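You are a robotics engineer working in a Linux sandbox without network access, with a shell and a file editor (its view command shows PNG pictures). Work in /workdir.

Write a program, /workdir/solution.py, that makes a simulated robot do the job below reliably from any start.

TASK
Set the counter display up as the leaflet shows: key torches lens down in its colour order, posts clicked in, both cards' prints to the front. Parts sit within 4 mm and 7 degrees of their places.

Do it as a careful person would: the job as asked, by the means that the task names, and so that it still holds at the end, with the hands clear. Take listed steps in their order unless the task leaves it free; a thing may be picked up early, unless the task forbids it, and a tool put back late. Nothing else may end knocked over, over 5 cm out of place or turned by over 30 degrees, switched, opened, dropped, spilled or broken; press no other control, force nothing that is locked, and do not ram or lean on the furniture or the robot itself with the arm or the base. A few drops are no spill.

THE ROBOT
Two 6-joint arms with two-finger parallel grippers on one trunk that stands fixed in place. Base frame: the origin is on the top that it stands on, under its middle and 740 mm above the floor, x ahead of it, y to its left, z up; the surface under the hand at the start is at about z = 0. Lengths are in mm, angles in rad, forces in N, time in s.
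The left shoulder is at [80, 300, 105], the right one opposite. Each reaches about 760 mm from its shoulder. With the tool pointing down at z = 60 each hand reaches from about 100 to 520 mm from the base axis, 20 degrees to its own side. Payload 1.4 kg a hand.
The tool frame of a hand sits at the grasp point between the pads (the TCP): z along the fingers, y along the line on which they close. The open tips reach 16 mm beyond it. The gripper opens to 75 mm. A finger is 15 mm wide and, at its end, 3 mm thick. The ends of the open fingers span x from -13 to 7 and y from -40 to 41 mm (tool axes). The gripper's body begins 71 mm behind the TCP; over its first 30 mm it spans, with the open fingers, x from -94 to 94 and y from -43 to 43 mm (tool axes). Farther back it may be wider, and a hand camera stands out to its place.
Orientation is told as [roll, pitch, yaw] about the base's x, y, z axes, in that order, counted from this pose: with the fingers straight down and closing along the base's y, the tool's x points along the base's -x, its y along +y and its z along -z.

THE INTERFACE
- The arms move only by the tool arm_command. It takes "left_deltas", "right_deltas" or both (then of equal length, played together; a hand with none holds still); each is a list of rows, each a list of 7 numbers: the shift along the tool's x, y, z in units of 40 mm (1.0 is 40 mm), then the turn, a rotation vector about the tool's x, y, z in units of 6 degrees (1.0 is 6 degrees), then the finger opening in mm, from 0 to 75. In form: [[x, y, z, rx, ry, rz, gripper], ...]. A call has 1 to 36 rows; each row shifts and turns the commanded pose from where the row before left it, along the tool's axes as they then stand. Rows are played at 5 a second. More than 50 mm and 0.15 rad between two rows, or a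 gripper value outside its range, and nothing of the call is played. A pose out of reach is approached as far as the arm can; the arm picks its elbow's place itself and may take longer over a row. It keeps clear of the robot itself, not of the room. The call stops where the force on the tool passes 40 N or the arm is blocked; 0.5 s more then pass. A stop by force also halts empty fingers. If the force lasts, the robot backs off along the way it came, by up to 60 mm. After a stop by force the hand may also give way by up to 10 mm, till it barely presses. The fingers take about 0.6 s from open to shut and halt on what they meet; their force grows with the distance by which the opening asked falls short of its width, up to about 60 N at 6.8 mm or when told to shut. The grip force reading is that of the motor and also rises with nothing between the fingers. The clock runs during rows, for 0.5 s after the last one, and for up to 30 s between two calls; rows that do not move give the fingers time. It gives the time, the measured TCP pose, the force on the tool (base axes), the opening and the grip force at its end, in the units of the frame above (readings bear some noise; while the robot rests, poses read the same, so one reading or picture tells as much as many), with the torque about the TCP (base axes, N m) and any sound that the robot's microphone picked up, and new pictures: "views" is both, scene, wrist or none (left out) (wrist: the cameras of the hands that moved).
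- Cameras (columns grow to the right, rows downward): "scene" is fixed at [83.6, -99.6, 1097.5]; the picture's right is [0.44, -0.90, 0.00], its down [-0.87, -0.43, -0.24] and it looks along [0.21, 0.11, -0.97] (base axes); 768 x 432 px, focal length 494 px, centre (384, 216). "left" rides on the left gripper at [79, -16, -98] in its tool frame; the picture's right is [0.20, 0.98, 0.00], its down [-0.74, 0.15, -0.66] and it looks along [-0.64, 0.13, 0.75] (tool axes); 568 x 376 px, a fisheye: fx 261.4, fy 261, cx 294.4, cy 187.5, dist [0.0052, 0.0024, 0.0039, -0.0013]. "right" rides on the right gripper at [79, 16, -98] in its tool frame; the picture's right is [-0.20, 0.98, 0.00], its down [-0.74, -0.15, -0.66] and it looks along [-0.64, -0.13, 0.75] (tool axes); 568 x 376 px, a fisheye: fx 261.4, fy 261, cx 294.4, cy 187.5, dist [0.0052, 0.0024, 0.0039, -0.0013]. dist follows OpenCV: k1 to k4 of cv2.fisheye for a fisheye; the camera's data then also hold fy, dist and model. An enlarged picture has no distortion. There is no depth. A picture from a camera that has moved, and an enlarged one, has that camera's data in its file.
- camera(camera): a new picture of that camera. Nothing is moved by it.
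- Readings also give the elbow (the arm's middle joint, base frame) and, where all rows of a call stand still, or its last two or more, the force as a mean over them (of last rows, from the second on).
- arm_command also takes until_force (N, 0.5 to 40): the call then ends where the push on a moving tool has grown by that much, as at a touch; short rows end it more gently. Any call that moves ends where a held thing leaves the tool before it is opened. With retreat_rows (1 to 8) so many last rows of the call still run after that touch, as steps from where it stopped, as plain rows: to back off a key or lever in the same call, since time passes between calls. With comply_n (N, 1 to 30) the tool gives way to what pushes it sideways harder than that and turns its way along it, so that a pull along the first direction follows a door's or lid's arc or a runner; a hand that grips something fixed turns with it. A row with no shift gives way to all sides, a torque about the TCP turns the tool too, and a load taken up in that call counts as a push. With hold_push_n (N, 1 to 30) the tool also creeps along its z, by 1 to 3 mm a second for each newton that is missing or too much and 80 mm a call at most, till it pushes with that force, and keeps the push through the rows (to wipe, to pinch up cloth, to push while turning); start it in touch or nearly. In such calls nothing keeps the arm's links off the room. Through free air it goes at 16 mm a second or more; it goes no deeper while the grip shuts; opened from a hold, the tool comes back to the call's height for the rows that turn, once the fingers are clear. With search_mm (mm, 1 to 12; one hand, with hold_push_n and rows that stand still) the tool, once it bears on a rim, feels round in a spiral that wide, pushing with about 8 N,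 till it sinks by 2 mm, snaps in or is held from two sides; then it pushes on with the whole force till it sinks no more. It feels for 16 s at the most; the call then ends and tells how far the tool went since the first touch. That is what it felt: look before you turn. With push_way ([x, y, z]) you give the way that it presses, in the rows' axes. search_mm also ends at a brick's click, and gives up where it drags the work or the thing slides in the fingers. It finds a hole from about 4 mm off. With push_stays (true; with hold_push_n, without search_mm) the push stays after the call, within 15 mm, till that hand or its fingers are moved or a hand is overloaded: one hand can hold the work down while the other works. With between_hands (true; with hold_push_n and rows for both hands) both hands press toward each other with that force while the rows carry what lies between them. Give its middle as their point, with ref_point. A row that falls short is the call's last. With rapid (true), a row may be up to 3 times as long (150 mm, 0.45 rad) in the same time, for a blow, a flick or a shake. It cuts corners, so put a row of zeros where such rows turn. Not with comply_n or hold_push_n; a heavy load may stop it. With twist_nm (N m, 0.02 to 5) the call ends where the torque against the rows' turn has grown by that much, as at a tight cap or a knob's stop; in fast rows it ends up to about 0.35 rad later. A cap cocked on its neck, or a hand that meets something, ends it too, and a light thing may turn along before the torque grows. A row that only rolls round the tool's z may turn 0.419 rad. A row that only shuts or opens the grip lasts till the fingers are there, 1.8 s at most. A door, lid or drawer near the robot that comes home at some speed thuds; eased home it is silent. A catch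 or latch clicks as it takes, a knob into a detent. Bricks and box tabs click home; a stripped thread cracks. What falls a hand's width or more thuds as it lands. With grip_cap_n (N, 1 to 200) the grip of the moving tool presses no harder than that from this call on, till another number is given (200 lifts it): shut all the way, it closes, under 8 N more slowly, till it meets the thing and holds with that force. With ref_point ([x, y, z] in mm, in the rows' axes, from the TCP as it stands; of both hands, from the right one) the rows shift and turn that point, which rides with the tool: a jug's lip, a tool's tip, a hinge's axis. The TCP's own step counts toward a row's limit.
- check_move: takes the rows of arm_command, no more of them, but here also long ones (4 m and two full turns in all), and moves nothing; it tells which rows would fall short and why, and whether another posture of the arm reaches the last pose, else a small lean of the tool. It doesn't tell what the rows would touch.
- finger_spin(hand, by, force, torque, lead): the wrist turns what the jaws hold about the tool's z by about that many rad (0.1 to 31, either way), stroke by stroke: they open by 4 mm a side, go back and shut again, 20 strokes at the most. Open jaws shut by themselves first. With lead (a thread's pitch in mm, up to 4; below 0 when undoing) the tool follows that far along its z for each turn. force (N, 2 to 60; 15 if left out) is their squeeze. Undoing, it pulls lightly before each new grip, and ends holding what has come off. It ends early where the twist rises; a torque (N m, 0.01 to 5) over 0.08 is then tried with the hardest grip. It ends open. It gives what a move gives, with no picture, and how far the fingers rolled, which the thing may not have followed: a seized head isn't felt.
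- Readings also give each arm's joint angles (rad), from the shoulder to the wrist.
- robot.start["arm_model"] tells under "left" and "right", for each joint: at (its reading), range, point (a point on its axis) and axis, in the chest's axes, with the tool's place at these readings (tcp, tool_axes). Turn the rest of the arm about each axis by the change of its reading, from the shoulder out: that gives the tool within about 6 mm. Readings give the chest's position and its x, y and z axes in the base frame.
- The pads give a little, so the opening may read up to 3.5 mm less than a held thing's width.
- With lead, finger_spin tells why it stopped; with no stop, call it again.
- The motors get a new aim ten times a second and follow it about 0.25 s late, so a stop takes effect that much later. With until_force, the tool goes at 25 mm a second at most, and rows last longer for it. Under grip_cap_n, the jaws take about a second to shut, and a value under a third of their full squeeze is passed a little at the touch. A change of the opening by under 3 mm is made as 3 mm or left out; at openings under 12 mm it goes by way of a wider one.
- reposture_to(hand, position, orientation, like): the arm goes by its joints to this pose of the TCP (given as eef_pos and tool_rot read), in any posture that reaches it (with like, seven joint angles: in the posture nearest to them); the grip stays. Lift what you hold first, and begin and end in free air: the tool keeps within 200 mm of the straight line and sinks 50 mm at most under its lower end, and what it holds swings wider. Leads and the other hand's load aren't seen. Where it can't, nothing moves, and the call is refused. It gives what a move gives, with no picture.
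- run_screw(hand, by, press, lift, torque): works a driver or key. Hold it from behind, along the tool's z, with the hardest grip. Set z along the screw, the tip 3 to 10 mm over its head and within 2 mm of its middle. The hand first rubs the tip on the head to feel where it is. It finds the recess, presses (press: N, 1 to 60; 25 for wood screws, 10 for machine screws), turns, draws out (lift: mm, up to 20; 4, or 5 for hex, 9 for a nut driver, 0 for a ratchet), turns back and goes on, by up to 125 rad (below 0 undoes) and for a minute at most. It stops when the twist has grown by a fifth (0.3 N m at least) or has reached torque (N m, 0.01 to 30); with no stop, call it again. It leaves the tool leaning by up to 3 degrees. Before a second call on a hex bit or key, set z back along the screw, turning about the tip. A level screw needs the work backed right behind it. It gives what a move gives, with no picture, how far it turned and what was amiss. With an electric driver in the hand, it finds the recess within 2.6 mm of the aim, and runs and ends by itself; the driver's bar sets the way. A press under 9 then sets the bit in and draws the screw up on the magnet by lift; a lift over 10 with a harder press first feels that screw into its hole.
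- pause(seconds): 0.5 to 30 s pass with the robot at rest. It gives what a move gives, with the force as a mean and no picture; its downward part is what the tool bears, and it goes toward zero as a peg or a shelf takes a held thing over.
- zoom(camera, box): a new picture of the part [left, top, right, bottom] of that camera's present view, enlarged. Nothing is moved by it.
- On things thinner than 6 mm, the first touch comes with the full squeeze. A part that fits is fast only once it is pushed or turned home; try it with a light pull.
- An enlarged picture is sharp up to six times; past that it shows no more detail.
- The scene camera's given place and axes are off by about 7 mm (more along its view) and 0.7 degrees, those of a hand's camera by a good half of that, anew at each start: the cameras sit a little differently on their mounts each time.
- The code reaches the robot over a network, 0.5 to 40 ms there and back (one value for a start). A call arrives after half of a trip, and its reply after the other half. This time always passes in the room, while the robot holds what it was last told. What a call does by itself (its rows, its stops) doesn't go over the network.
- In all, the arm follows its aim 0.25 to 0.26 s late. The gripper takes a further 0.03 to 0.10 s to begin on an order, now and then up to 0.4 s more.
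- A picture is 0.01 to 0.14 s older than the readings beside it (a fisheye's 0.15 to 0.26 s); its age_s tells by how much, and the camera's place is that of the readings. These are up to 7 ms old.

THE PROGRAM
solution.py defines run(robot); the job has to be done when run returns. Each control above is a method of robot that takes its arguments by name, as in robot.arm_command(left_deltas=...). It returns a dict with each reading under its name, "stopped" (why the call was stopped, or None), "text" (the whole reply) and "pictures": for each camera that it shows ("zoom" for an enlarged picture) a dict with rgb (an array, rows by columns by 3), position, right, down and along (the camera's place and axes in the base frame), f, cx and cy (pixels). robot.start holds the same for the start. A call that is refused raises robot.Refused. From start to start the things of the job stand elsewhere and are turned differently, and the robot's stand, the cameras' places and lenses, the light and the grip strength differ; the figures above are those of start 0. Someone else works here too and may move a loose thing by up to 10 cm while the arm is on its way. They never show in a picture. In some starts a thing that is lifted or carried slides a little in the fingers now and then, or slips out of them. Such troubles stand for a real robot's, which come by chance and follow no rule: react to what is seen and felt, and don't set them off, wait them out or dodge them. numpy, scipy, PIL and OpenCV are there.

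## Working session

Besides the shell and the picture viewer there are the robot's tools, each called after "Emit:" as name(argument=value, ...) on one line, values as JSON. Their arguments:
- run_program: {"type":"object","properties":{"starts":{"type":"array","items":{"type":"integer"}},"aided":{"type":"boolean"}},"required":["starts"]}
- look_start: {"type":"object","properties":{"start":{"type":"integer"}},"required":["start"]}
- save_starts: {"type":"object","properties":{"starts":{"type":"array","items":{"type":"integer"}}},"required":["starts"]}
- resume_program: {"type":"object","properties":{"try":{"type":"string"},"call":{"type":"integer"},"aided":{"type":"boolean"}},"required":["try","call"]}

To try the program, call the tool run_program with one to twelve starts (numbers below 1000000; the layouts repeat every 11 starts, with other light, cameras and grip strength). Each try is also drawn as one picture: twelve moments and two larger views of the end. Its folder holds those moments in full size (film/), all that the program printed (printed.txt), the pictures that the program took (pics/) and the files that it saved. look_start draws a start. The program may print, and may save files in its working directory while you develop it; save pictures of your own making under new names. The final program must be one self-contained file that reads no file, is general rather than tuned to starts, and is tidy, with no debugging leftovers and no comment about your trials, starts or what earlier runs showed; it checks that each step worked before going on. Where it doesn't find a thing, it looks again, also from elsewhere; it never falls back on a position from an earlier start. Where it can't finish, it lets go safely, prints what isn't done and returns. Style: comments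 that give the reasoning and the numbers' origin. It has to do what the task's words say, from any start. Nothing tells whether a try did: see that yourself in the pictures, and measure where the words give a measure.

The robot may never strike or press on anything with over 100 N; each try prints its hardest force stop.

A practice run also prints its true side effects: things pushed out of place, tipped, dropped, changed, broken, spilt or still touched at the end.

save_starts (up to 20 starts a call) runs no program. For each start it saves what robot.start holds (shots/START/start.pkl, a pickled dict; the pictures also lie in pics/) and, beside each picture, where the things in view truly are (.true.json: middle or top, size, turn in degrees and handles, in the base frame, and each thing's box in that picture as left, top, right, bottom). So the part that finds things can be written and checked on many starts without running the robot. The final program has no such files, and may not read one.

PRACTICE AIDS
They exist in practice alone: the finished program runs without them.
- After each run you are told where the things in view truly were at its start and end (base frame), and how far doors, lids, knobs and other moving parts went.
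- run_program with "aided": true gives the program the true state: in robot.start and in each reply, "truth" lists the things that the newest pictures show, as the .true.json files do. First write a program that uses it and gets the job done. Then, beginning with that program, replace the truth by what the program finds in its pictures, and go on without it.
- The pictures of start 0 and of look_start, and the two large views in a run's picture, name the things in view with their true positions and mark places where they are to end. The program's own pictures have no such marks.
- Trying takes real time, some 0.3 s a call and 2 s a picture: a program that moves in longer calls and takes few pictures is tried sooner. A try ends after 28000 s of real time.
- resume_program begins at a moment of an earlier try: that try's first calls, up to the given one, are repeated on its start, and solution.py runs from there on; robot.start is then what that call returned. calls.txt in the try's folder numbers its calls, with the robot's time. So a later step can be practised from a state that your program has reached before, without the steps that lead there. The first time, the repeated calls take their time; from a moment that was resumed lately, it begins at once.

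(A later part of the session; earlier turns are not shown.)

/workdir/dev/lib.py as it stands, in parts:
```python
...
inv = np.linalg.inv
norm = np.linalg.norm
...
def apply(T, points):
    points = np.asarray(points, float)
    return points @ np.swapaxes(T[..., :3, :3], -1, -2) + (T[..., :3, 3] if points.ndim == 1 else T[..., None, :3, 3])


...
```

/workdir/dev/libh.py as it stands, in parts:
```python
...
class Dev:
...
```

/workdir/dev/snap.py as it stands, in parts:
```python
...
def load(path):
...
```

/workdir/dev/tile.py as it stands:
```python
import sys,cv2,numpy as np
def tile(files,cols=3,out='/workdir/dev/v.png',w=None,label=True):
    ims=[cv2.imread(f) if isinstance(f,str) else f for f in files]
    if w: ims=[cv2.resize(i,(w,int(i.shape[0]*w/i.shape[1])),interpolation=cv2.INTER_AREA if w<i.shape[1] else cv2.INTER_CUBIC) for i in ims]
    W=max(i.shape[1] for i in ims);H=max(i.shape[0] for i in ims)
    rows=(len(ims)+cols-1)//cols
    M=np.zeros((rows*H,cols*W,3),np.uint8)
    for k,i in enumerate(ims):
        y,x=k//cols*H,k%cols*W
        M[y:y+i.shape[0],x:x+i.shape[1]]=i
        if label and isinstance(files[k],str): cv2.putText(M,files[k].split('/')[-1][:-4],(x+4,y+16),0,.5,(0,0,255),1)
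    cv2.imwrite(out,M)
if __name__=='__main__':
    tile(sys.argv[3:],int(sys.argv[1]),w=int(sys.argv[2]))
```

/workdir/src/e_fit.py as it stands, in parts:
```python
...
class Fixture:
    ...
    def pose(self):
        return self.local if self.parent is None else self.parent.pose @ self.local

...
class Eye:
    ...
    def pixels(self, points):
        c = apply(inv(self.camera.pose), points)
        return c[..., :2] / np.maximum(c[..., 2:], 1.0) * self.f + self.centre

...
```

View /workdir/dev/v.png

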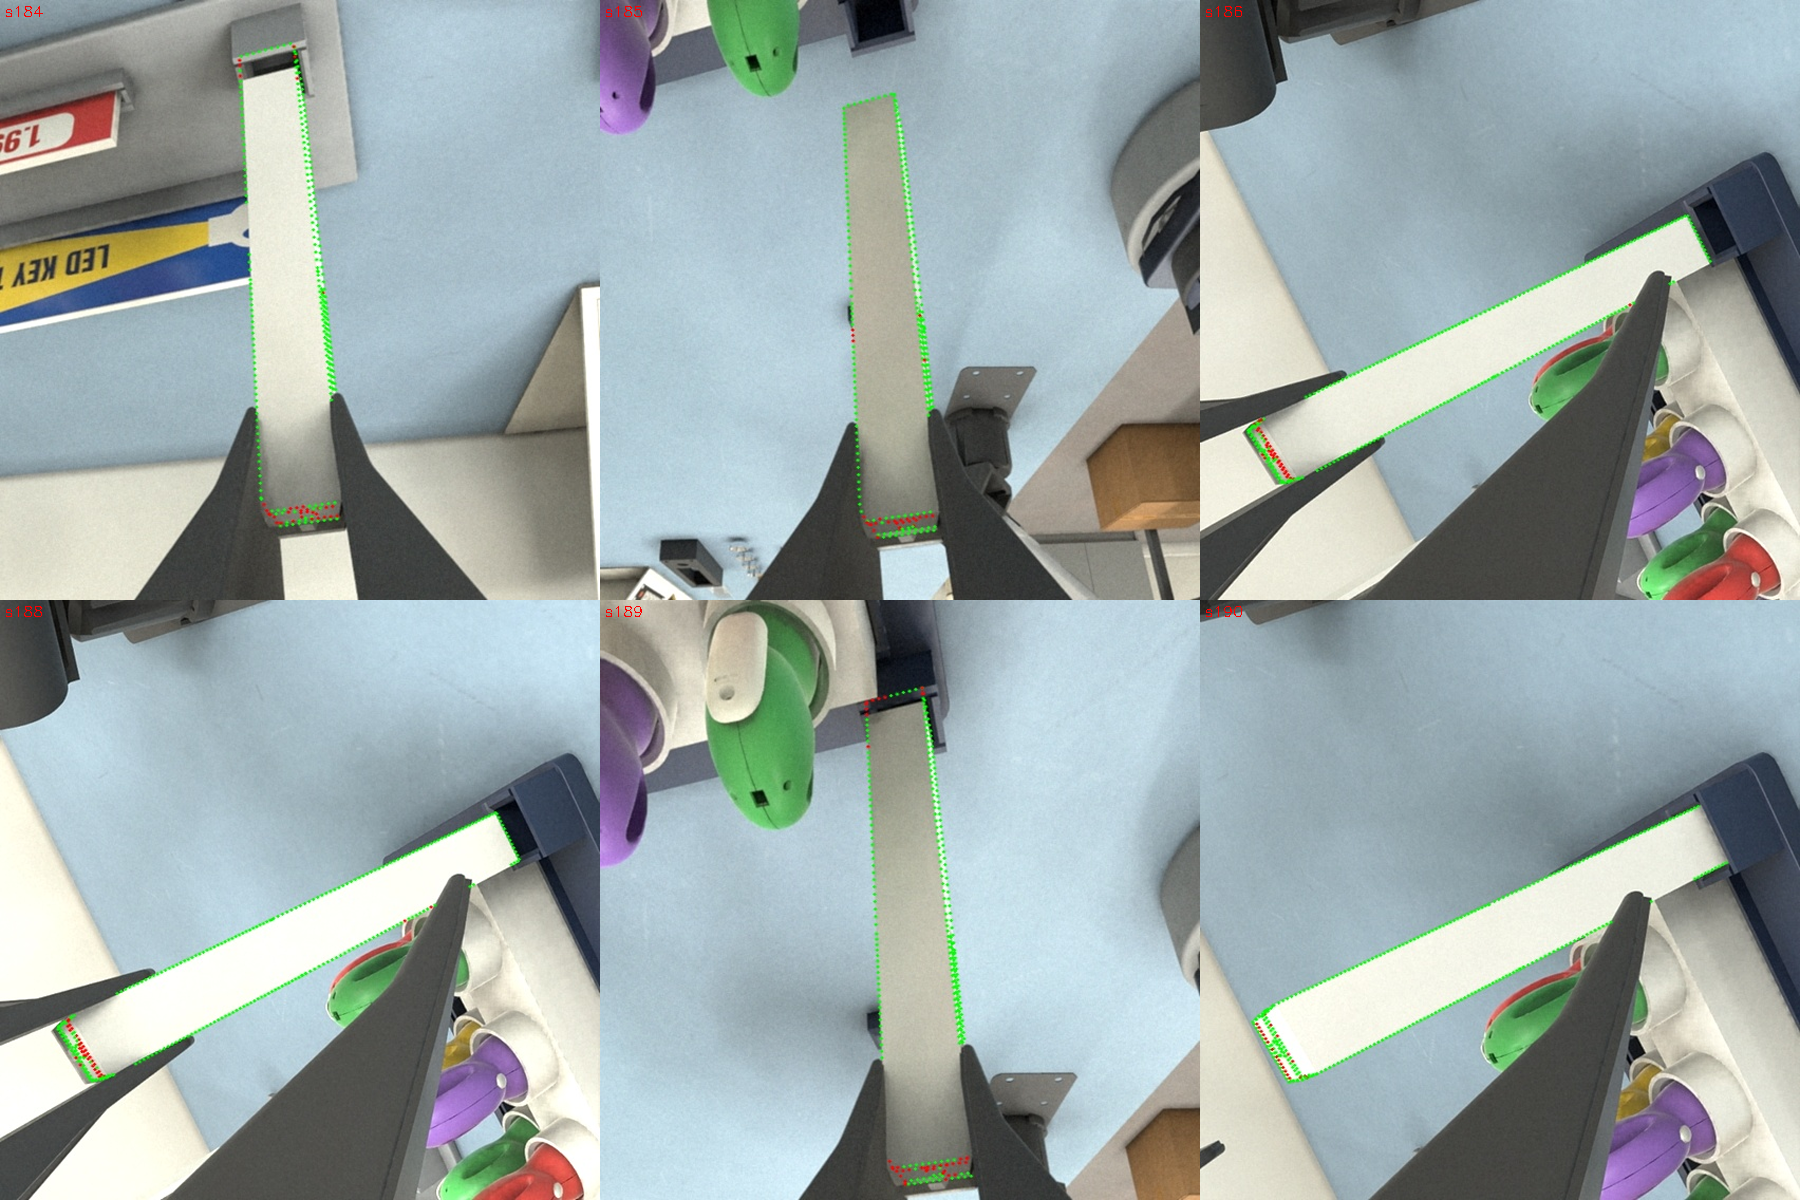

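```bash
cd /workdir/tmp && cat > crop.py <<'E'
"""crop.py RUN NAME x y z half n n n: enlarged crops round a point of a thing"""
import sys;sys.path.insert(0,'/workdir/dev')
from snap import *
Dev.quiet=True;run,nm=sys.argv[1:3];fs=[];p=np.array(sys.argv[3:6],float);h=float(sys.argv[6])
for n in map(int,sys.argv[7:]):
    c,v=load('/workdir/runs/%s/snap/%03d.pkl'%(run,n))
    t=min([t for t in c.things if nm in t.name and t.known],key=lambda t:norm(v.pixels(t.centre)-v.size/2)+norm(t.centre-v.camera.pose[:3,3])-1000*isinstance(t.parent,Arm))
    w=apply(t.pose,p);u=v.pixels(w);s=450/(2*h*v.f/apply(inv(v.camera.pose),w)[2])
    im=cv2.warpAffine(v.rgb[:,:,::-1],np.array([[s,0,225-s*u[0]],[0,s,225-s*u[1]]]),(450,450),flags=cv2.INTER_CUBIC)
    fs.append('look/c%03d.jpg'%n);cv2.imwrite(fs[-1],im)
os.system('python3 /workdir/dev/tile.py 4 450 '+' '.join(fs))
E
OMP_NUM_THREADS=1 python3 crop.py 017_start0 post 0 0 148 17 183 185 190 191 193 199 203 204
```

```text
(no output)
```

View /workdir/dev/v.png

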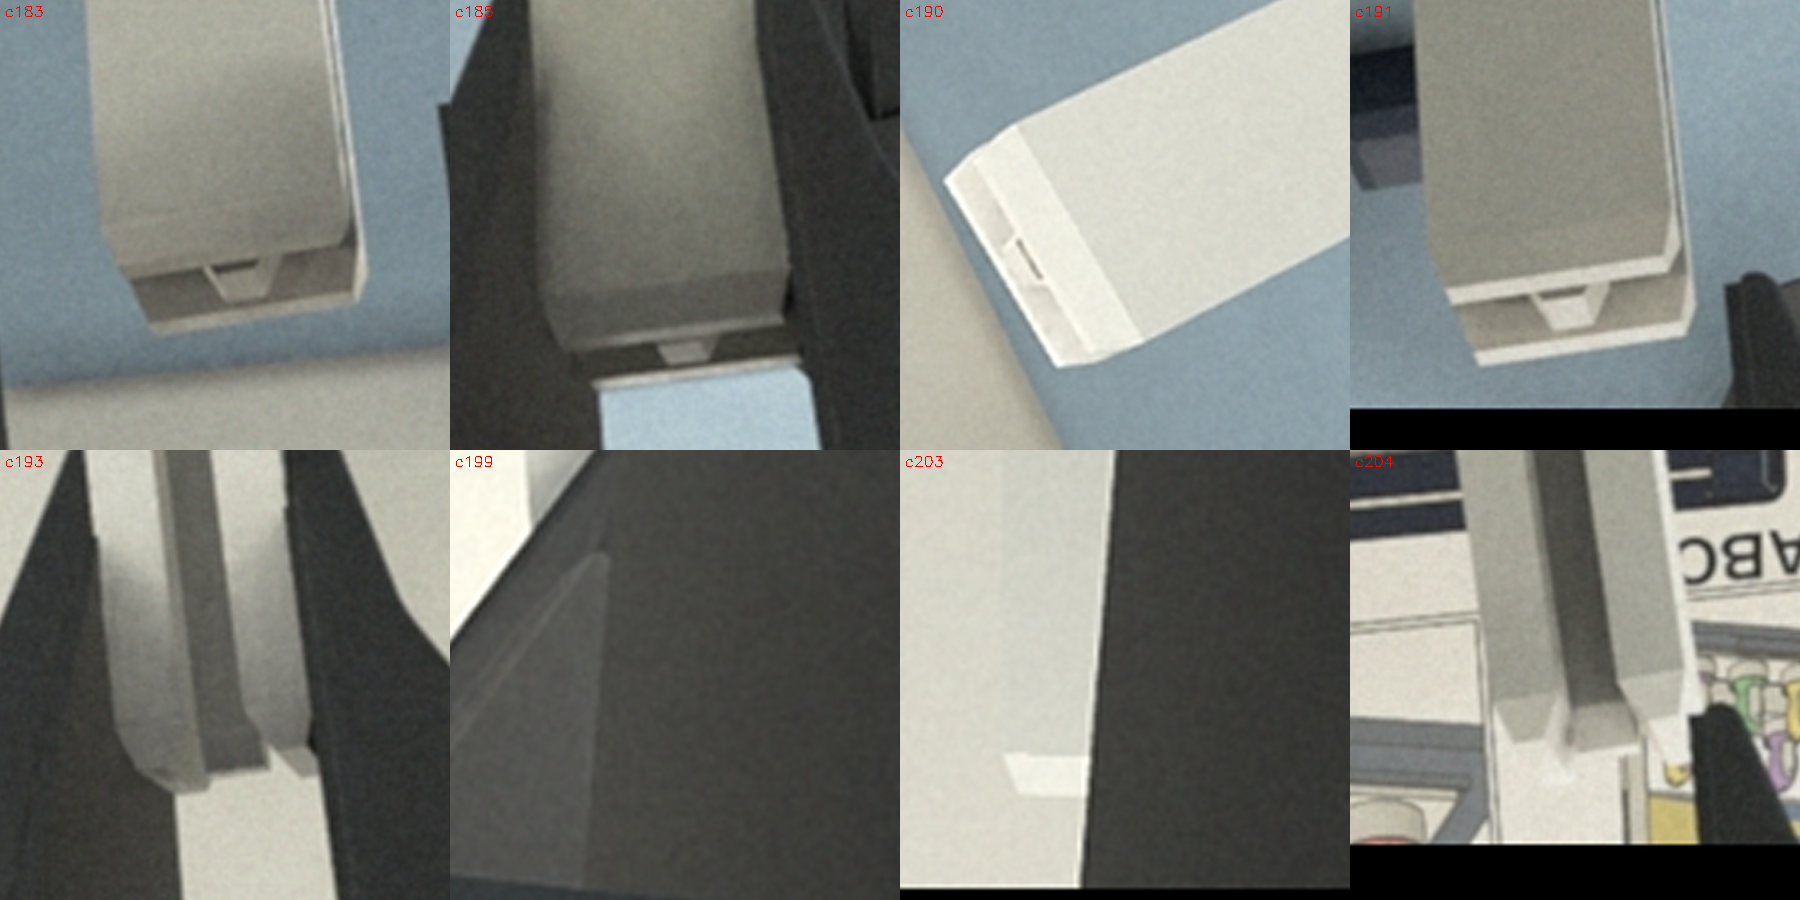

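```bash
cd /workdir && ls && wc -l src/*.py && cat src/d_parts.py
```

```text
dev
old
pics
runs
shots
solution.py
src
start0
tmp
   181 src/a_geom.py
    99 src/b_belief.py
   187 src/c_arm.py
   243 src/d_parts.py
   289 src/e_fit.py
   148 src/f_find.py
   208 src/g_hand.py
   215 src/h_cell.py
   152 src/i_plan.py
   254 src/j_skill.py
   146 src/k_job.py
  2122 total
# ----------------------------------------------------------------------------
# The parts. All sizes were measured by fitting these shapes to close pictures. Each has its origin in the
# middle of its underside, x to the right and y to the back as it stands in the display.
# ----------------------------------------------------------------------------
COLOURS = {"table": (135, 155, 168), "navy": (70, 76, 100), "black": (62, 62, 60), "white": (215, 212, 200),
           "grey": (135, 135, 133), "red": (200, 55, 50), "yellow": (220, 178, 45), "green": (70, 170, 80),
           "purple": (150, 95, 190), "blue": (45, 75, 150), "print": (175, 172, 160)}
TORCH_COLOURS = ("red", "yellow", "green", "purple")
HALF_TURN = turn(z=np.pi)
BASE_TOP, RACK_TOP, POST_LENGTH, GROOVE_FOOT, CUP_DEPTH = 9.8, 6.0, 155.0, 92.0, 15.0
CAP_DEPTH = 12.0
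CUPS = (-72, -24, 24, 72)
LEAFLET_LEAN = turn(x=-31.2 * DEG)
LEAFLET_DISCS = apply(LEAFLET_LEAN, [(x, 0, z) for z in (55.1, 31.3) for x in (66, 89.2, 112.4, 135.2)])


def plate(hx, hy, radius, top, y=0.0):
    arc = radius * np.array([(np.cos(a) - 1, np.sin(a) - 1) for a in np.linspace(0, np.pi / 2, 5)]) + [hx, hy]
    return [(sx * u, y + sy * v, z) for u, v in arc for sx, sy, z in box((1, -1), (1, -1), (0, top))]


def wall(thickness, foot, top, lead):
    """The section of a wall round a seat, from the inside out, with its chamfered lead-in."""
    return [(0, foot), (thickness, foot), (thickness, top), (lead, top), (0, top - 1.15 * lead)]


def collar(x, y, hx, hy, section):
    """Four walls round a seat with the inner half sizes hx and hy."""
    outer = section[1][0]
    return ([[(x + e * (hx + outer), y + s * (hy + u), z) for u, z in section for e in (1, -1)] for s in (1, -1)]
            + [[(x + s * (hx + u), y + e * hy, z) for u, z in section for e in (1, -1)] for s in (1, -1)])


def cup(x, foot, sides=20):
    # The polygon is a little wider than the circle, so that it has the same mean radius.
    angles, wider = np.linspace(0, 2 * np.pi, sides + 1), 1 + (np.pi / sides) ** 2 / 3
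    return [[(x + wider * (13.63 + u) * np.cos(a), wider * (13.63 + u) * np.sin(a), z)
             for u, z in wall(3.37, foot, foot + CUP_DEPTH, 1.6) for a in pair] for pair in zip(angles, angles[1:])]


def oval(hx, front, back, z, power=2.0, sides=20):
    """A level section; a power over 2 makes it squarer than an ellipse."""
    angles = np.arange(sides) * 2 * np.pi / sides
    c, s = np.cos(angles), np.sin(angles)
    r = (np.abs(c) ** power + np.abs(s) ** power) ** (-1 / power)
    return np.c_[hx * r * c, (back + front) / 2 + (back - front) / 2 * r * s, np.full(sides, z)]


def painted(solids, colour):
    return [Piece(corners, colour) for corners in solids]


def outline_of(blocks, colour):
    """A rough shape from blocks."""
    return Shape([Piece(apply(T, np.array(plate(hx, hy, r, 2 * hz)) - [0, 0, hz]), colour) for T, (hx, hy, hz, r) in blocks])


def pinches(at, closing, approach, width, depth, leans, cost=0.0, room=8.0):
    """Grasps (tool pose, width, opening, cost) that take a spot depth mm behind the fingertips.

    A positive lean tilts the hand toward its camera. The finger is a wedge whose middle runs 20 degrees off
    the tool's z, so a lean near that centres it on the spot and gives the camera its best view."""
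    pad = shift(*(-FINGER_BACK * depth - (1, 0, TIP)))
    return [(from_axes(sign * np.array(closing), approach, np.array(at, float)) @ turn(y=-lean * DEG) @ pad,
             width, min(width + 2 * room, 75), cost + ((lean - 15) / (35 if lean > 15 else 25)) ** 2)
            for sign in (1, -1) for lean in leans]


def level(angle):
    return np.array([np.cos(angle * DEG), np.sin(angle * DEG), 0])


def lying(shape, *turns):
    """The poses in which a shape rests on the table after these turns."""
    return [moved(T, -Z * apply(T, shape.corners)[:, 2].min()) for T in turns]


class Kind:
    """One sort of part: how it looks, what room it takes, how it rests and how it may be taken."""

    def __init__(self, name, shape, blocks, rests=(np.eye(4),), grasps=(), squeeze=25, twins=(np.eye(4),), signs=None):
        self.name, self.shape, self.blocks, self.rests = name, shape, blocks, rests
        self.grasps, self.squeeze, self.twins = list(grasps), squeeze, twins
        # It is sought by the colours in signs and by a rough shape. It most likely rests in the first way.
        self.oddness = [0.0] + [0.2 if T[2, 2] ** 2 > 0.9 else 0.1 for T in rests[1:]]
        self.yaws = (0, 360)
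        colour = shape.pieces[0].colour
        self.signs = signs or (("white", "grey") if colour in ("white", "grey") else (colour,))
        self.sketch = shape if len(shape.pieces) < 12 else outline_of(blocks, colour)
        # Points along the blocks' edges, for the room that it needs while it is carried.
        points = []
        for T, size in blocks:
            for k in range(3):
                spans = [(-h, h) for h in size[:3]]
                spans[k] = np.linspace(-size[k], size[k], 2 + int(size[k] / 15))
                points.append(apply(T, box(*spans)))
        self.points = np.unique(np.vstack(points).round(3), axis=0)


LEANS = (-45, -30, -15, 0, 12, 24, 36, 48, 60)
ALL_LEANS = range(-60, 121, 15)
ON_SIDES = (turn(x=np.pi / 2), turn(x=-np.pi / 2))
BOTH_WAYS = (np.eye(4), HALF_TURN)


def base_kind():
    solids = [plate(116, 72, 6, BASE_TOP)] + collar(0, -63.2, 40.6, 2, wall(3.7, BASE_TOP, 19.6, 1.5))
    blocks = [block((-116, 116), (-72, 72), (0, BASE_TOP), 6), block((-44.3, 44.3), (-68.9, -57.5), (0, 19.6))]
    for y in (20.9, -29.1):
        solids += collar(0, y, 96.65, 20.63, wall(3.2, BASE_TOP, 14.7, 1.2))
    for x in (-100, 100):
        solids += collar(x, 59.05, 9.2, 7.2, wall(3.6, BASE_TOP, 30, 1.5))
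        blocks += [block((x - 12.8, x + 12.8), (48.2, 69.9), (0, 30)), block((0.966 * x, x), (-53, 44.7), (0, 14.7))]
    blocks += [block((-100, 100), ys, (0, 14.7)) for ys in ((-53, -49.7), (-8.5, 0.3), (41.5, 44.7))]
    # It is too wide for the hand; the two ribs between its pockets run over its centre of mass.
    grasps = pinches((0, -4.1, 13.4), Y, -Z, 8.8, 1.5, (0, 8, 16), room=9)
    return Kind("base", Shape(painted(solids, "navy")), blocks, grasps=grasps, squeeze=60)


def step_kind(name, height):
    deck = height - CUP_DEPTH
    shape = Shape(painted([box((-96, 96), (-20, 20), (0, deck))] + [p for x in CUPS for p in cup(x, deck)], "white"))
    blocks = [block((-96, 96), (-20, 20), (0, deck))] + [block((x - 17, x + 17), (-17, 17), (deck, height), 17) for x in CUPS]
    grasps = pinches((0, 0, max(deck - 10, 5)), Y, -Z, 40, 8 if deck > 15 else 1.5, LEANS, room=6)
    for x, angle in itertools.product(CUPS[1:3], range(0, 180, 30)):
        grasps += pinches((x, 0, height - 5), level(angle), -Z, 34, 6, LEANS, 0.5 + deck / 30, room=4.5)
    for side in (Y, -Y):  # for a step that lies on its side
        grasps += pinches((0, 0, deck / 2) + 8 * side, Z, -side, deck, 8, LEANS, 2, room=6)
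    grasps += pinches((0, 0, deck / 2), Y, Z, 40, 8, LEANS, 2, room=6)
    return Kind(name, shape, blocks, lying(shape, np.eye(4), *ON_SIDES, turn(x=np.pi)), grasps, 35, BOTH_WAYS)


def torch_kind(colour):
    """Its z runs from the lens to the tail, and its white crank lies toward -y."""
    head = [oval(r, -r, r, z) for r, z in ((12.9, 0), (12.65, 7), (12.3, 14), (10.35, 22))]
    body = [oval(*s, 2.2) for s in ((9.6, -10, 10.5, 22), (9.7, -13.8, 14.6, 26), (10.6, -15.2, 17, 31), (11.6, -15.6, 17.9, 38),
                                    (11.4, -15.8, 17.7, 45), (10.45, -15.1, 16.5, 51), (8.85, -12, 14.1, 56),
                                    (6.7, -8.1, 10.7, 59.5), (3.3, -1.8, 5.8, 62.4))]
    rim = oval(6.6, -19.2, 18.3, 0, 3.4)[:, :2]
    crank = [(k * x - 0.4 - 0.02 * z, y, 40.5 + m * z) for x, z in rim
             for k, y, m in ((1, -13.4, 1), (0.86, -17.2 + 1.6 * max(0, z / 18.5) ** 2 - 0.02 * z, 0.9))]
    lens = [Piece(np.vstack([oval(r, -r, r, z) for z in (front, 1)]), name) for r, front, name in ((10.4, -0.04, "grey"), (8.95, -0.08, "white"))]
    shape = Shape(painted([np.vstack(head), np.vstack(body)], colour) + [Piece(crank, "white")] + lens, True)
    blocks = [block((-12.8, 12.8), (-12.8, 12.8), (0, 23), 12.8), block((-11.5, 11.5), (-15, 18), (25, 56), 10.5),
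              block((-7, 7), (-10, 13), (56, 62.5), 6), block((-5, 5), (-18, -12), (22, 50), 3), block((-4, 4), (-16.4, -12), (50, 59), 2)]
    # It lies on its head's rim and its body, rolled 15 degrees toward the crank.
    rests = [shift(z=12.8) @ turn(y=93 * DEG) @ turn(z=roll * DEG) for roll in (165, 15)] + [np.eye(4)]
    # The flats of the body are for setting it in; the head is for picking it up. Neither touches the crank or
    # the switch beside the neck.
    grasps = [(T, w, o, cost + 3 * (T[1, 0] > 0)) for T, w, o, cost in pinches((0, 0, 42), X, -Z, 23, 10, (0, 15, 25, 35, 50))]
    for angle in (-30, -15, 0, 15, 30, 150, 165, 180, 195, 210):
        grasps += pinches((0, 0, 8), level(angle + 90), -level(angle), 25.3, 7.5, LEANS)
    # Close to an arm's foot the camera may bar these; then it is drawn out by its belly or by its two ends.
    for angle in (-15, 0, 15, 165, 180, 195):
        grasps += pinches((0, 0, 42), level(angle + 90), -level(angle), 35, 4, LEANS, 2.5)
        grasps += pinches((0, 1, 31.2), Z, -level(angle), 62.4, 3, LEANS, 4)
    return Kind(colour + " torch", shape, blocks, rests, grasps, 20)


def post_kind():
    top = POST_LENGTH
    lips = [[(x * hx, s * y, z) for x in (1, -1) for hx, y, z in (
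        (9, 2.1, GROOVE_FOOT), (9, 7, GROOVE_FOOT), (9, 7, top - 3), (9, 2.1, top - 3), (8, 6, top), (8, 3.65, top))] for s in (1, -1)]
    web = [(x * hx, s * 2.1, z) for x in (1, -1) for s in (1, -1) for hx, z in ((3.1, GROOVE_FOOT), (3.1, top - 3.2), (1.55, top))]
    shape = Shape(painted([box((-9, 9), (-7, 7), (0, GROOVE_FOOT)), web] + lips, "white"))
    grasps = []
    for closing, across, width in ((X, Y, 18), (Y, X, 14)):
        grasps += pinches((0, 0, top - 16), closing, -Z, width, 10, LEANS + (75,))
        for side in (across, -across):
            grasps += pinches((0, 0, 85), closing, side, width, 3.5, LEANS, 2)
    return Kind("post", shape, [block((-9, 9), (-7, 7), (0, top))],
                lying(shape, np.eye(4), ON_SIDES[0], turn(y=np.pi / 2)), grasps, 40, BOTH_WAYS)


def card_kind(name, hx, height, prints):
    """A card with the patches of its print, (colour, corners), on the side toward -y."""
    face = [(s * x, z) for s in (1, -1) for x, z in ((hx - 2, 0), (hx, 2), (hx, height))]
    pieces = [Piece([(x, y, z) for x, z in face for y in (-1.5, 1.5)], "white")]
    pieces += [Piece([(x, y, z) for x, z in corners for y in (-1.52 - 0.01 * k, -1.4)], colour)
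               for k, (colour, corners) in enumerate(prints)]
    shape = Shape(pieces)
    depth = height / 10
    grasps = pinches((0, 0, height - depth), Y, -Z, 3, depth, range(-60, 61, 10), room=7)
    for side in (Y, -Y):  # for a card that lies flat
        grasps += pinches((0, 0, height / 2) + 0.3 * side, Z, -side, height, 0.5, (0,), 4, room=6)
    return Kind(name, shape, [block((-hx, hx), (-1.5, 1.5), (0, height))], lying(shape, *ON_SIDES), grasps, 20,
                signs=["white", "grey"] + [colour for colour, _ in prints])


def cap_kind():
    shape = Shape([Piece([(a * x, b * y, z) for a in (1, -1) for b in (1, -1)
                          for x, y, z in ((12, 10, 0), (12, 10, 12), (8.5, 6.5, 16))], "navy")])
    grasps = []
    for closing, width in ((X, 24), (Y, 20)):
        grasps += pinches((0, 0, 8), closing, -Z, width, 4, range(-45, 226, 15))
    rests = lying(shape, np.eye(4), ON_SIDES[0], turn(y=np.pi / 2), turn(x=np.pi))
    return Kind("cap", shape, [block((-12, 12), (-10, 10), (0, 16))], rests, grasps, 20, BOTH_WAYS)


def rack_kind():
    """The holder in which the posts and cards stand at first; its origin is under the price card."""
    solids, blocks = [plate(124, 44, 3, RACK_TOP, 26)], [block((-124, 124), (-18, 70), (0, RACK_TOP))]
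    grasps = []
    for x, y, hx, hy, top in ((-100, 0, 9.8, 7.8, 26), (100, 0, 9.8, 7.8, 26), (0, 0, 40.8, 2.1, 16), (0, 52, 97.2, 2.1, 20)):
        solids += collar(x, y, hx, hy, wall(3.2, RACK_TOP, top, 1.2))
        blocks.append(block((x - hx - 3.2, x + hx + 3.2), (y - hy - 3.2, y + hy + 3.2), (0, top)))
        if x:
            grasps += pinches((x, 0, 18), X, -Z, 26, 6, LEANS) + pinches((x, 0, 18), Y, -Z, 22, 6, LEANS)
    return Kind("rack", Shape(painted(solids, "grey")), blocks, grasps=grasps, squeeze=60)


def patch(xs, zs):
    return list(itertools.product(xs, zs))


def leaflet_kind():
    """A leaning board. Its panel "FROM ABOVE" is a dark frame round two pale strips, with a disc for each torch."""
    def sheet(xs, zs, layer, colour):
        return Piece(apply(LEAFLET_LEAN, box(xs, (-0.05 * layer, 1), zs)), colour)

    panel = [sheet((45.4, 155.7), (10.3, 78.8), 1, "navy")] + [sheet((55, 146), zs, 2, "print") for zs in ((22.5, 40), (46.5, 64))]
    kind = Kind("leaflet", Shape([sheet((-211.5, 211.5), (0, 300), 0, "white")] + panel),
                placed(LEAFLET_LEAN, [block((-214, 214), (-2, 150), (0, 303))]), signs=("navy", "black") + TORCH_COLOURS)
    kind.sketch = Shape([sheet((33, 168), (2, 86), 0, "white")] + panel)
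    kind.yaws = (-130, -49)  # it faces the robot
    return kind


BASE, RACK, POST, CAP, LEAFLET = base_kind(), rack_kind(), post_kind(), cap_kind(), leaflet_kind()
LOW_STEP, TALL_STEP = step_kind("low step", 23), step_kind("tall step", 47)
TORCHES = {colour: torch_kind(colour) for colour in TORCH_COLOURS}
HEADER = card_kind("header card", 96.5, 60, [("blue", patch((-96, 96), (0.6, 59.4))), ("white", oval(12, 16.7, 43.3, 0)[:, :2] - (77, 0)),
                                             ("white", patch((-70, -56.5), (21.5, 38.5))),
                                             ("yellow", patch([-56.5], (23.2, 36.8)) + patch([96], (1.5, 58.5)))])
PRICE = card_kind("price card", 40, 34, [("red", patch((-39.4, 39.4), (0.6, 33.2))), ("white", oval(24, 11.5, 30.8, 0, 6, 32)[:, :2])])
FINGER_SHAPES = [Shape(painted([finger_points(pair, 100) * [1, side, 1] for pair in zip(FINGER[:, 0], FINGER[1:, 0])], "black"))
                 for side in (1, -1)]
WRIST_SHAPE = outline_of([block(*PALM), block((-77, -11), (-33, 33), (-166, -100), 33)], "black")
CAMERA_SHAPES = {side: Shape(painted([box((68, 108), (y - 18, y + 18), (-132, -92)),
                                      np.vstack([box([75], (y - 9, y + 9), (-128, -108)), box([-15], (-9, 9), (-135, -110))])], "black"))
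                 for side, y in (("left", -16), ("right", 16))}
LINK_SHAPES = {k: Shape([Piece(np.vstack([box(*[(v - 0.9 * r, v + 0.9 * r) for v in ball]) for *ball, r in balls]), "black")])
               for k, balls in LINK_BALLS.items()}
```

```bash
cd /workdir && cat src/h_cell.py
```

```text
# ----------------------------------------------------------------------------
# The work place: what stands where, and looking at it
# ----------------------------------------------------------------------------
class Cell:
    def __init__(self, robot):
        self.robot, self.belief, self.random = robot, Belief(), np.random.default_rng(0)
        self.hands = {side: Hand(self, side, robot.start) for side in ("left", "right")}
        self.left, self.right = self.hands.values()
        self.lenses = robot.start["pictures"]
        self.scene_camera = Frame(self.belief, camera_in(self.lenses["scene"]), spread(7, 12, 0.7, 0.7))
        for side, hand in self.hands.items():
            hand.camera = Frame(self.belief, inv(hand.aim) @ camera_in(self.lenses[side]), spread(4, 4, 0.5, 0.5), hand)
        self.things, self.lost, self.tints = [], {}, {}
        # The room's side wall can be as near as 180 mm to the right arm, but the hand starts clear of it.
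        self.side_wall, self.far_left = min(-440, self.right.pose[1, 3] - 120), None

    def add(self, kind):
        self.things.append(Thing(self.belief, kind))
        return self.things[-1]

    def call(self, control, **arguments):
        reply = getattr(self.robot, control)(**arguments)
        for hand in self.hands.values():
            hand.take(reply)
        return reply

    def other(self, hand):
        return self.left if hand is self.right else self.right

    def group(self, thing):
        """The thing, and all that stands on it."""
        return [thing] + [other for other in self.things if other is not thing and other.found and other.rides_on(thing)]

    def lose(self, thing):
        """Till the thing is found again, the hands keep over all places within 100 mm of where it was."""
        points = np.vstack([apply(member.pose, member.shape.box) for member in self.group(thing)])
        reach, top = norm(points[:, :2] - thing.centre[:2], axis=1).max() + 100, np.ptp(points[:, 2])
        self.lost[thing] = (shift(*thing.centre[:2], top / 2), np.array([reach, reach, top / 2, reach]))
        thing.put(thing.pose, NUDGED, NUDGED)
        thing.found = False

    def fixed_blocks(self):
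        """The pole between the arms with its foot and head, the arms' feet, and the walls (the back one 680 mm off or more)."""
        blocks = [block((-60, 38), (-40, 40), (0, 1000), 40), block((-66, 66), (-66, 66), (0, 50), 66),
                  block((-300, 60), (-110, 110), (430, 1000)), block((680, 900), (-1500, 1500), (0, 1500)),
                  block((-500, 900), (self.side_wall - 200, self.side_wall), (0, 1500))]
        for hand in self.hands.values():
            blocks += placed(hand.local, [block((-38, 38), (-102, 102), (0, 8)), block((-40, 40), (-40, 40), (0, 70), 40)])
        if self.far_left is None:
            # Till they are found, the rack's posts and the leaflet may stand anywhere in these two zones.
            return blocks + [block((300, 700), (-900, 1200), (0, 165)), block((500, 700), (-900, 1200), (0, 290))]
        # Beyond the job's things lies other work: low parts, and a leaflet of its own behind them.
        return blocks + [block((100, 700), (self.far_left, 1500), (0, 60)), block((460, 700), (self.far_left, 1500), (0, 290))]

    def thing_blocks(self, without=()):
        return [b for thing in self.things if thing.known and not any(thing.rides_on(w) for w in without)
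                for b in thing.blocks()] + [zone for thing, zone in self.lost.items() if not thing.found]

    def obstacles(self, hand, transit=False, more=()):
        """All that a hand may meet. On its way it keeps over the height of a lying part, which may have moved."""
        return Obstacles(self.fixed_blocks() + self.thing_blocks([hand]) + self.other(hand).blocks() + list(more), 35 if transit else 0)

    def bodies(self):
        return [thing for thing in self.things if thing.known] + self.left.bodies() + self.right.bodies()

    def view(self, hand, points):
        """An enlarged picture of these points from a hand's camera, or with None from the scene camera."""
        camera, name = (hand.camera, hand.side) if hand else (self.scene_camera, "scene")
        lens, c = self.lenses[name], apply(inv(camera.pose), points)
        size = np.array(lens["rgb"].shape[1::-1])
        off_axis = np.arctan2(norm(c[:, :2], axis=1), c[:, 2])
        # The fisheye's radius is its angle to within 1 %. Beyond 50 degrees a flat picture is stretched too much.
        radius = np.minimum(off_axis, 50 * DEG) if hand else np.tan(np.minimum(off_axis, 60 * DEG))
        uv = unit(c[:, :2]) * radius[:, None] * lens["f"] + [lens["cx"], lens["cy"]]
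        low, high = uv.min(0).clip(0, size), uv.max(0).clip(0, size)
        half = np.maximum((high - low) / 2 + 6, 32)
        middle = (low + high) / 2
        corners = np.r_[(middle - half).clip(0, size - 40), (middle + half).clip(40, size)]
        picture = self.robot.zoom(camera=name, box=[int(v) for v in corners])["pictures"]["zoom"]
        if hand:
            # The picture tells where the camera was read, and so where the arm had crept to by then.
            hand.read(camera_in(picture) @ inv(camera.home))
        return View(picture, camera, self.bodies(), self.tints.get(name, 0.0))

    def close_view(self, hand, things, margin=12):
        points = np.vstack([apply(thing.pose, thing.shape.box) for thing in things])
        return self.view(hand, (points[:, None] + margin * np.vstack([np.eye(3), -np.eye(3)])).reshape(-1, 3))

    def wide_view(self, hand, points=None):
        """A view of much of the table, from which the camera's colour cast is learnt."""
        view = self.view(hand, apply(hand.camera.pose, box((-1, 1), (-1, 1), [0.8])) if points is None else points)
        tint = tint_of(view)
        if tint is not None:
            view.tint = self.tints[hand.side if hand else "scene"] = tint
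        return view

    def calibrate(self, hand):
        """Finds how the camera truly sits on the hand, from the hand's own fingers."""
        reading = pose_in(self.call("pause", seconds=0.5), hand.side)
        picture = self.robot.zoom(camera=hand.side, box=[150, 100, 430, 376])["pictures"]["zoom"]
        hand.camera.home = inv(reading) @ camera_in(picture)
        view = View(picture, hand.camera, hand.bodies())
        fit = Fit(view, view.scene[:2], self.belief.P).seek()
        if fit.match > GOOD_MATCH:
            fit.accept()
        return fit.match > GOOD_MATCH

    def follow(self, view, things):
        """Corrects the belief about a thing, and others that stand on it, by a view. Tells whether they are there."""
        first, fits = things[0], []
        for slack in (1, 3):
            P = self.belief.P.copy()
            P[first.part, first.part] += slack ** 2 * first.slack
            fits.append(Fit(view, things, P).seek())
            if fits[-1].worth > 0.72:
                break
        fit = max(fits, key=lambda fit: fit.worth)
        if fit.match < GOOD_MATCH - 0.12 * first.shape.smooth or fit.surprise > 40:
            return False
        fit.accept()
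        return True

    def viewpoints(self, hand, points, weights, distances, favour, avoid):
        """Free postures that show many of the points, the best first, each with its worth and what it shows."""
        n, random = 8000, self.random
        along = unit(random.normal(size=(n, 3)) - 0.8 * Z)
        eyes = points[random.choice(len(points), n, p=weights / weights.sum())] - along * random.uniform(*distances, (n, 1))
        cameras = from_axes(unit(np.cross(along, random.normal(size=(n, 3)))), along, eyes)
        # The fingers fill the picture's lower part, so the camera aims 10 degrees beyond the points.
        cameras = cameras @ turn(x=-10 * DEG)
        q = hand.posture(cameras @ inv(hand.camera.local))
        keep = leeway(q) > 0.08
        q, cameras, along = q[keep], cameras[keep], along[keep]
        seen = apply(inv(cameras), points)
        inside = (np.abs(seen[..., :2]).max(2) < 0.6 * seen[..., 2]) & (norm(seen, axis=2) < 1.5 * distances[1])
        liking = (1 - 0.08 * norm(q - hand.q, axis=1)) * (1 if favour is None else favour(along))
        best = np.argsort(-(inside @ weights) * liking)[:150]
        if len(best):
            best = best[hand.clearance(q[best], self.obstacles(hand, True, avoid), hand.opening, load=hand.load()) > 25][:25]
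        scene = [thing for thing in self.things if thing.known and not thing.rides_on(hand)] + self.other(hand).bodies()
        result = []
        for k in best:
            tool = cameras[k] @ inv(hand.camera.local)
            eye = Eye(Fixture(None, cameras[k]), 300, 0)
            own = [Fixture(body.shape, tool @ body.local) for body in hand.bodies()[:3]]
            shows = inside[k] & (eye.cast(eye.pixels(points), scene + own)[0] > seen[k, :, 2] - 30)
            result.append((shows @ weights * liking[k], q[k], shows))
        return sorted(result, key=lambda r: -r[0])

    def move_to_see(self, hands, points, weights, distances, favour=None, avoid=()):
        """Takes one of the hands to where its camera shows the points; favour rates the ways of looking.
        Returns the hand and which points show."""
        options = [(*option, hand) for hand in hands for option in self.viewpoints(hand, points, weights, distances, favour, avoid)[:3]]
        for worth, q, shows, hand in sorted(options, key=lambda option: -option[0]):
            if worth > 0:
                try:
                    hand.travel(q)
                    return hand, shows
                except NoWay:
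                    continue
        raise NoWay("no free place to look from")

    def in_sight(self, hand, thing):
        """The share of the thing that a hand's camera should have before it, unhidden."""
        eye, points = Eye(hand.camera, 300, 0), apply(thing.pose, thing.kind.points)
        seen = apply(inv(hand.camera.pose), points)
        depth = eye.cast(eye.pixels(points), [body for body in self.bodies() if body not in self.group(thing)])[0]
        return np.mean((np.abs(seen[:, :2]).max(1) < 0.8 * seen[:, 2]) & (depth > seen[:, 2] - 15))

    def discover(self, hand, view, things):
        """Seeks in a wide view those of the things that are not known, and looks closer at the likeliest spots."""
        pixels = pixel_grid((0, 0), view.size - 1, 2)
        colours = new_colours(view, pixels, ())
        missing = {thing.kind: thing for thing in things if not thing.known}
        spots = [(*resting_poses(view, self.group(thing), spot, 18)[0][:2], kind)
                 for kind, thing in missing.items() for spot in blobs(view, kind, colours, pixels)[:8]]
        # The leaflet comes first, since its drawings resemble the parts; else the best match gets a spot.
        for score, pose, kind in sorted(spots, key=lambda spot: -spot[0] - (spot[2] is LEAFLET)):
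            thing = next((thing for thing in things if thing.kind is kind and not thing.known), None)
            spot = apply(pose, kind.sketch.centre)
            known = [other for other in self.things if other.known]
            if thing is None or score < 0.25 or view.cast(view.pixels([spot]), known)[1][0] >= 0:
                continue
            group = self.group(thing)
            there = [Fixture(member.kind.sketch, pose @ inv(thing.pose) @ member.pose) for member in group]
            recognise(self.close_view(hand, there, 25), group, spot)

    def take_bearings(self, hand, most):
        """Calibrates an arm on the largest few known things that its camera has in sight."""
        loose = [thing for thing in self.things if thing.known and thing.parent is None and self.in_sight(hand, thing) > 0.5]
        for thing in sorted(loose, key=lambda thing: -norm(thing.shape.box[-1]) / norm(thing.centre - hand.camera.pose[:3, 3]))[:most]:
            group = self.group(thing)
            self.follow(self.close_view(hand, group, 30), group)

    def search(self, things):
        """Finds things: by the scene camera, then from ever new places with the free hands' cameras."""
        points = box(np.arange(20, 640, 40), np.arange(self.side_wall + 40, self.far_left or 720, 40), [10])
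        weights = np.full(len(points), 0.02 if self.far_left else 1.0)
        for thing in things:
            if thing in self.lost:
                weights += np.exp(-(norm(points - self.lost[thing][0][:3, 3], axis=1) / 110) ** 2)
        for attempt in range(14):
            missing = [thing for thing in things if not thing.known]
            if not missing:
                return
            if attempt % 6 == 0:
                for y in (-400, 50, 500):
                    self.discover(None, self.wide_view(None, box((0, 620), (y - 300, y + 300), (0, 100))), missing)
                continue
            hand, shows = self.move_to_see([hand for hand in self.hands.values() if hand.held is None], points, weights, (260, 400))
            weights[shows] *= 0.15
            self.take_bearings(hand, 2)
            self.discover(hand, self.wide_view(hand), missing)
        if not all(thing.known for thing in things):
            raise Trouble("not found: " + ", ".join(thing.name for thing in things if not thing.known))
```

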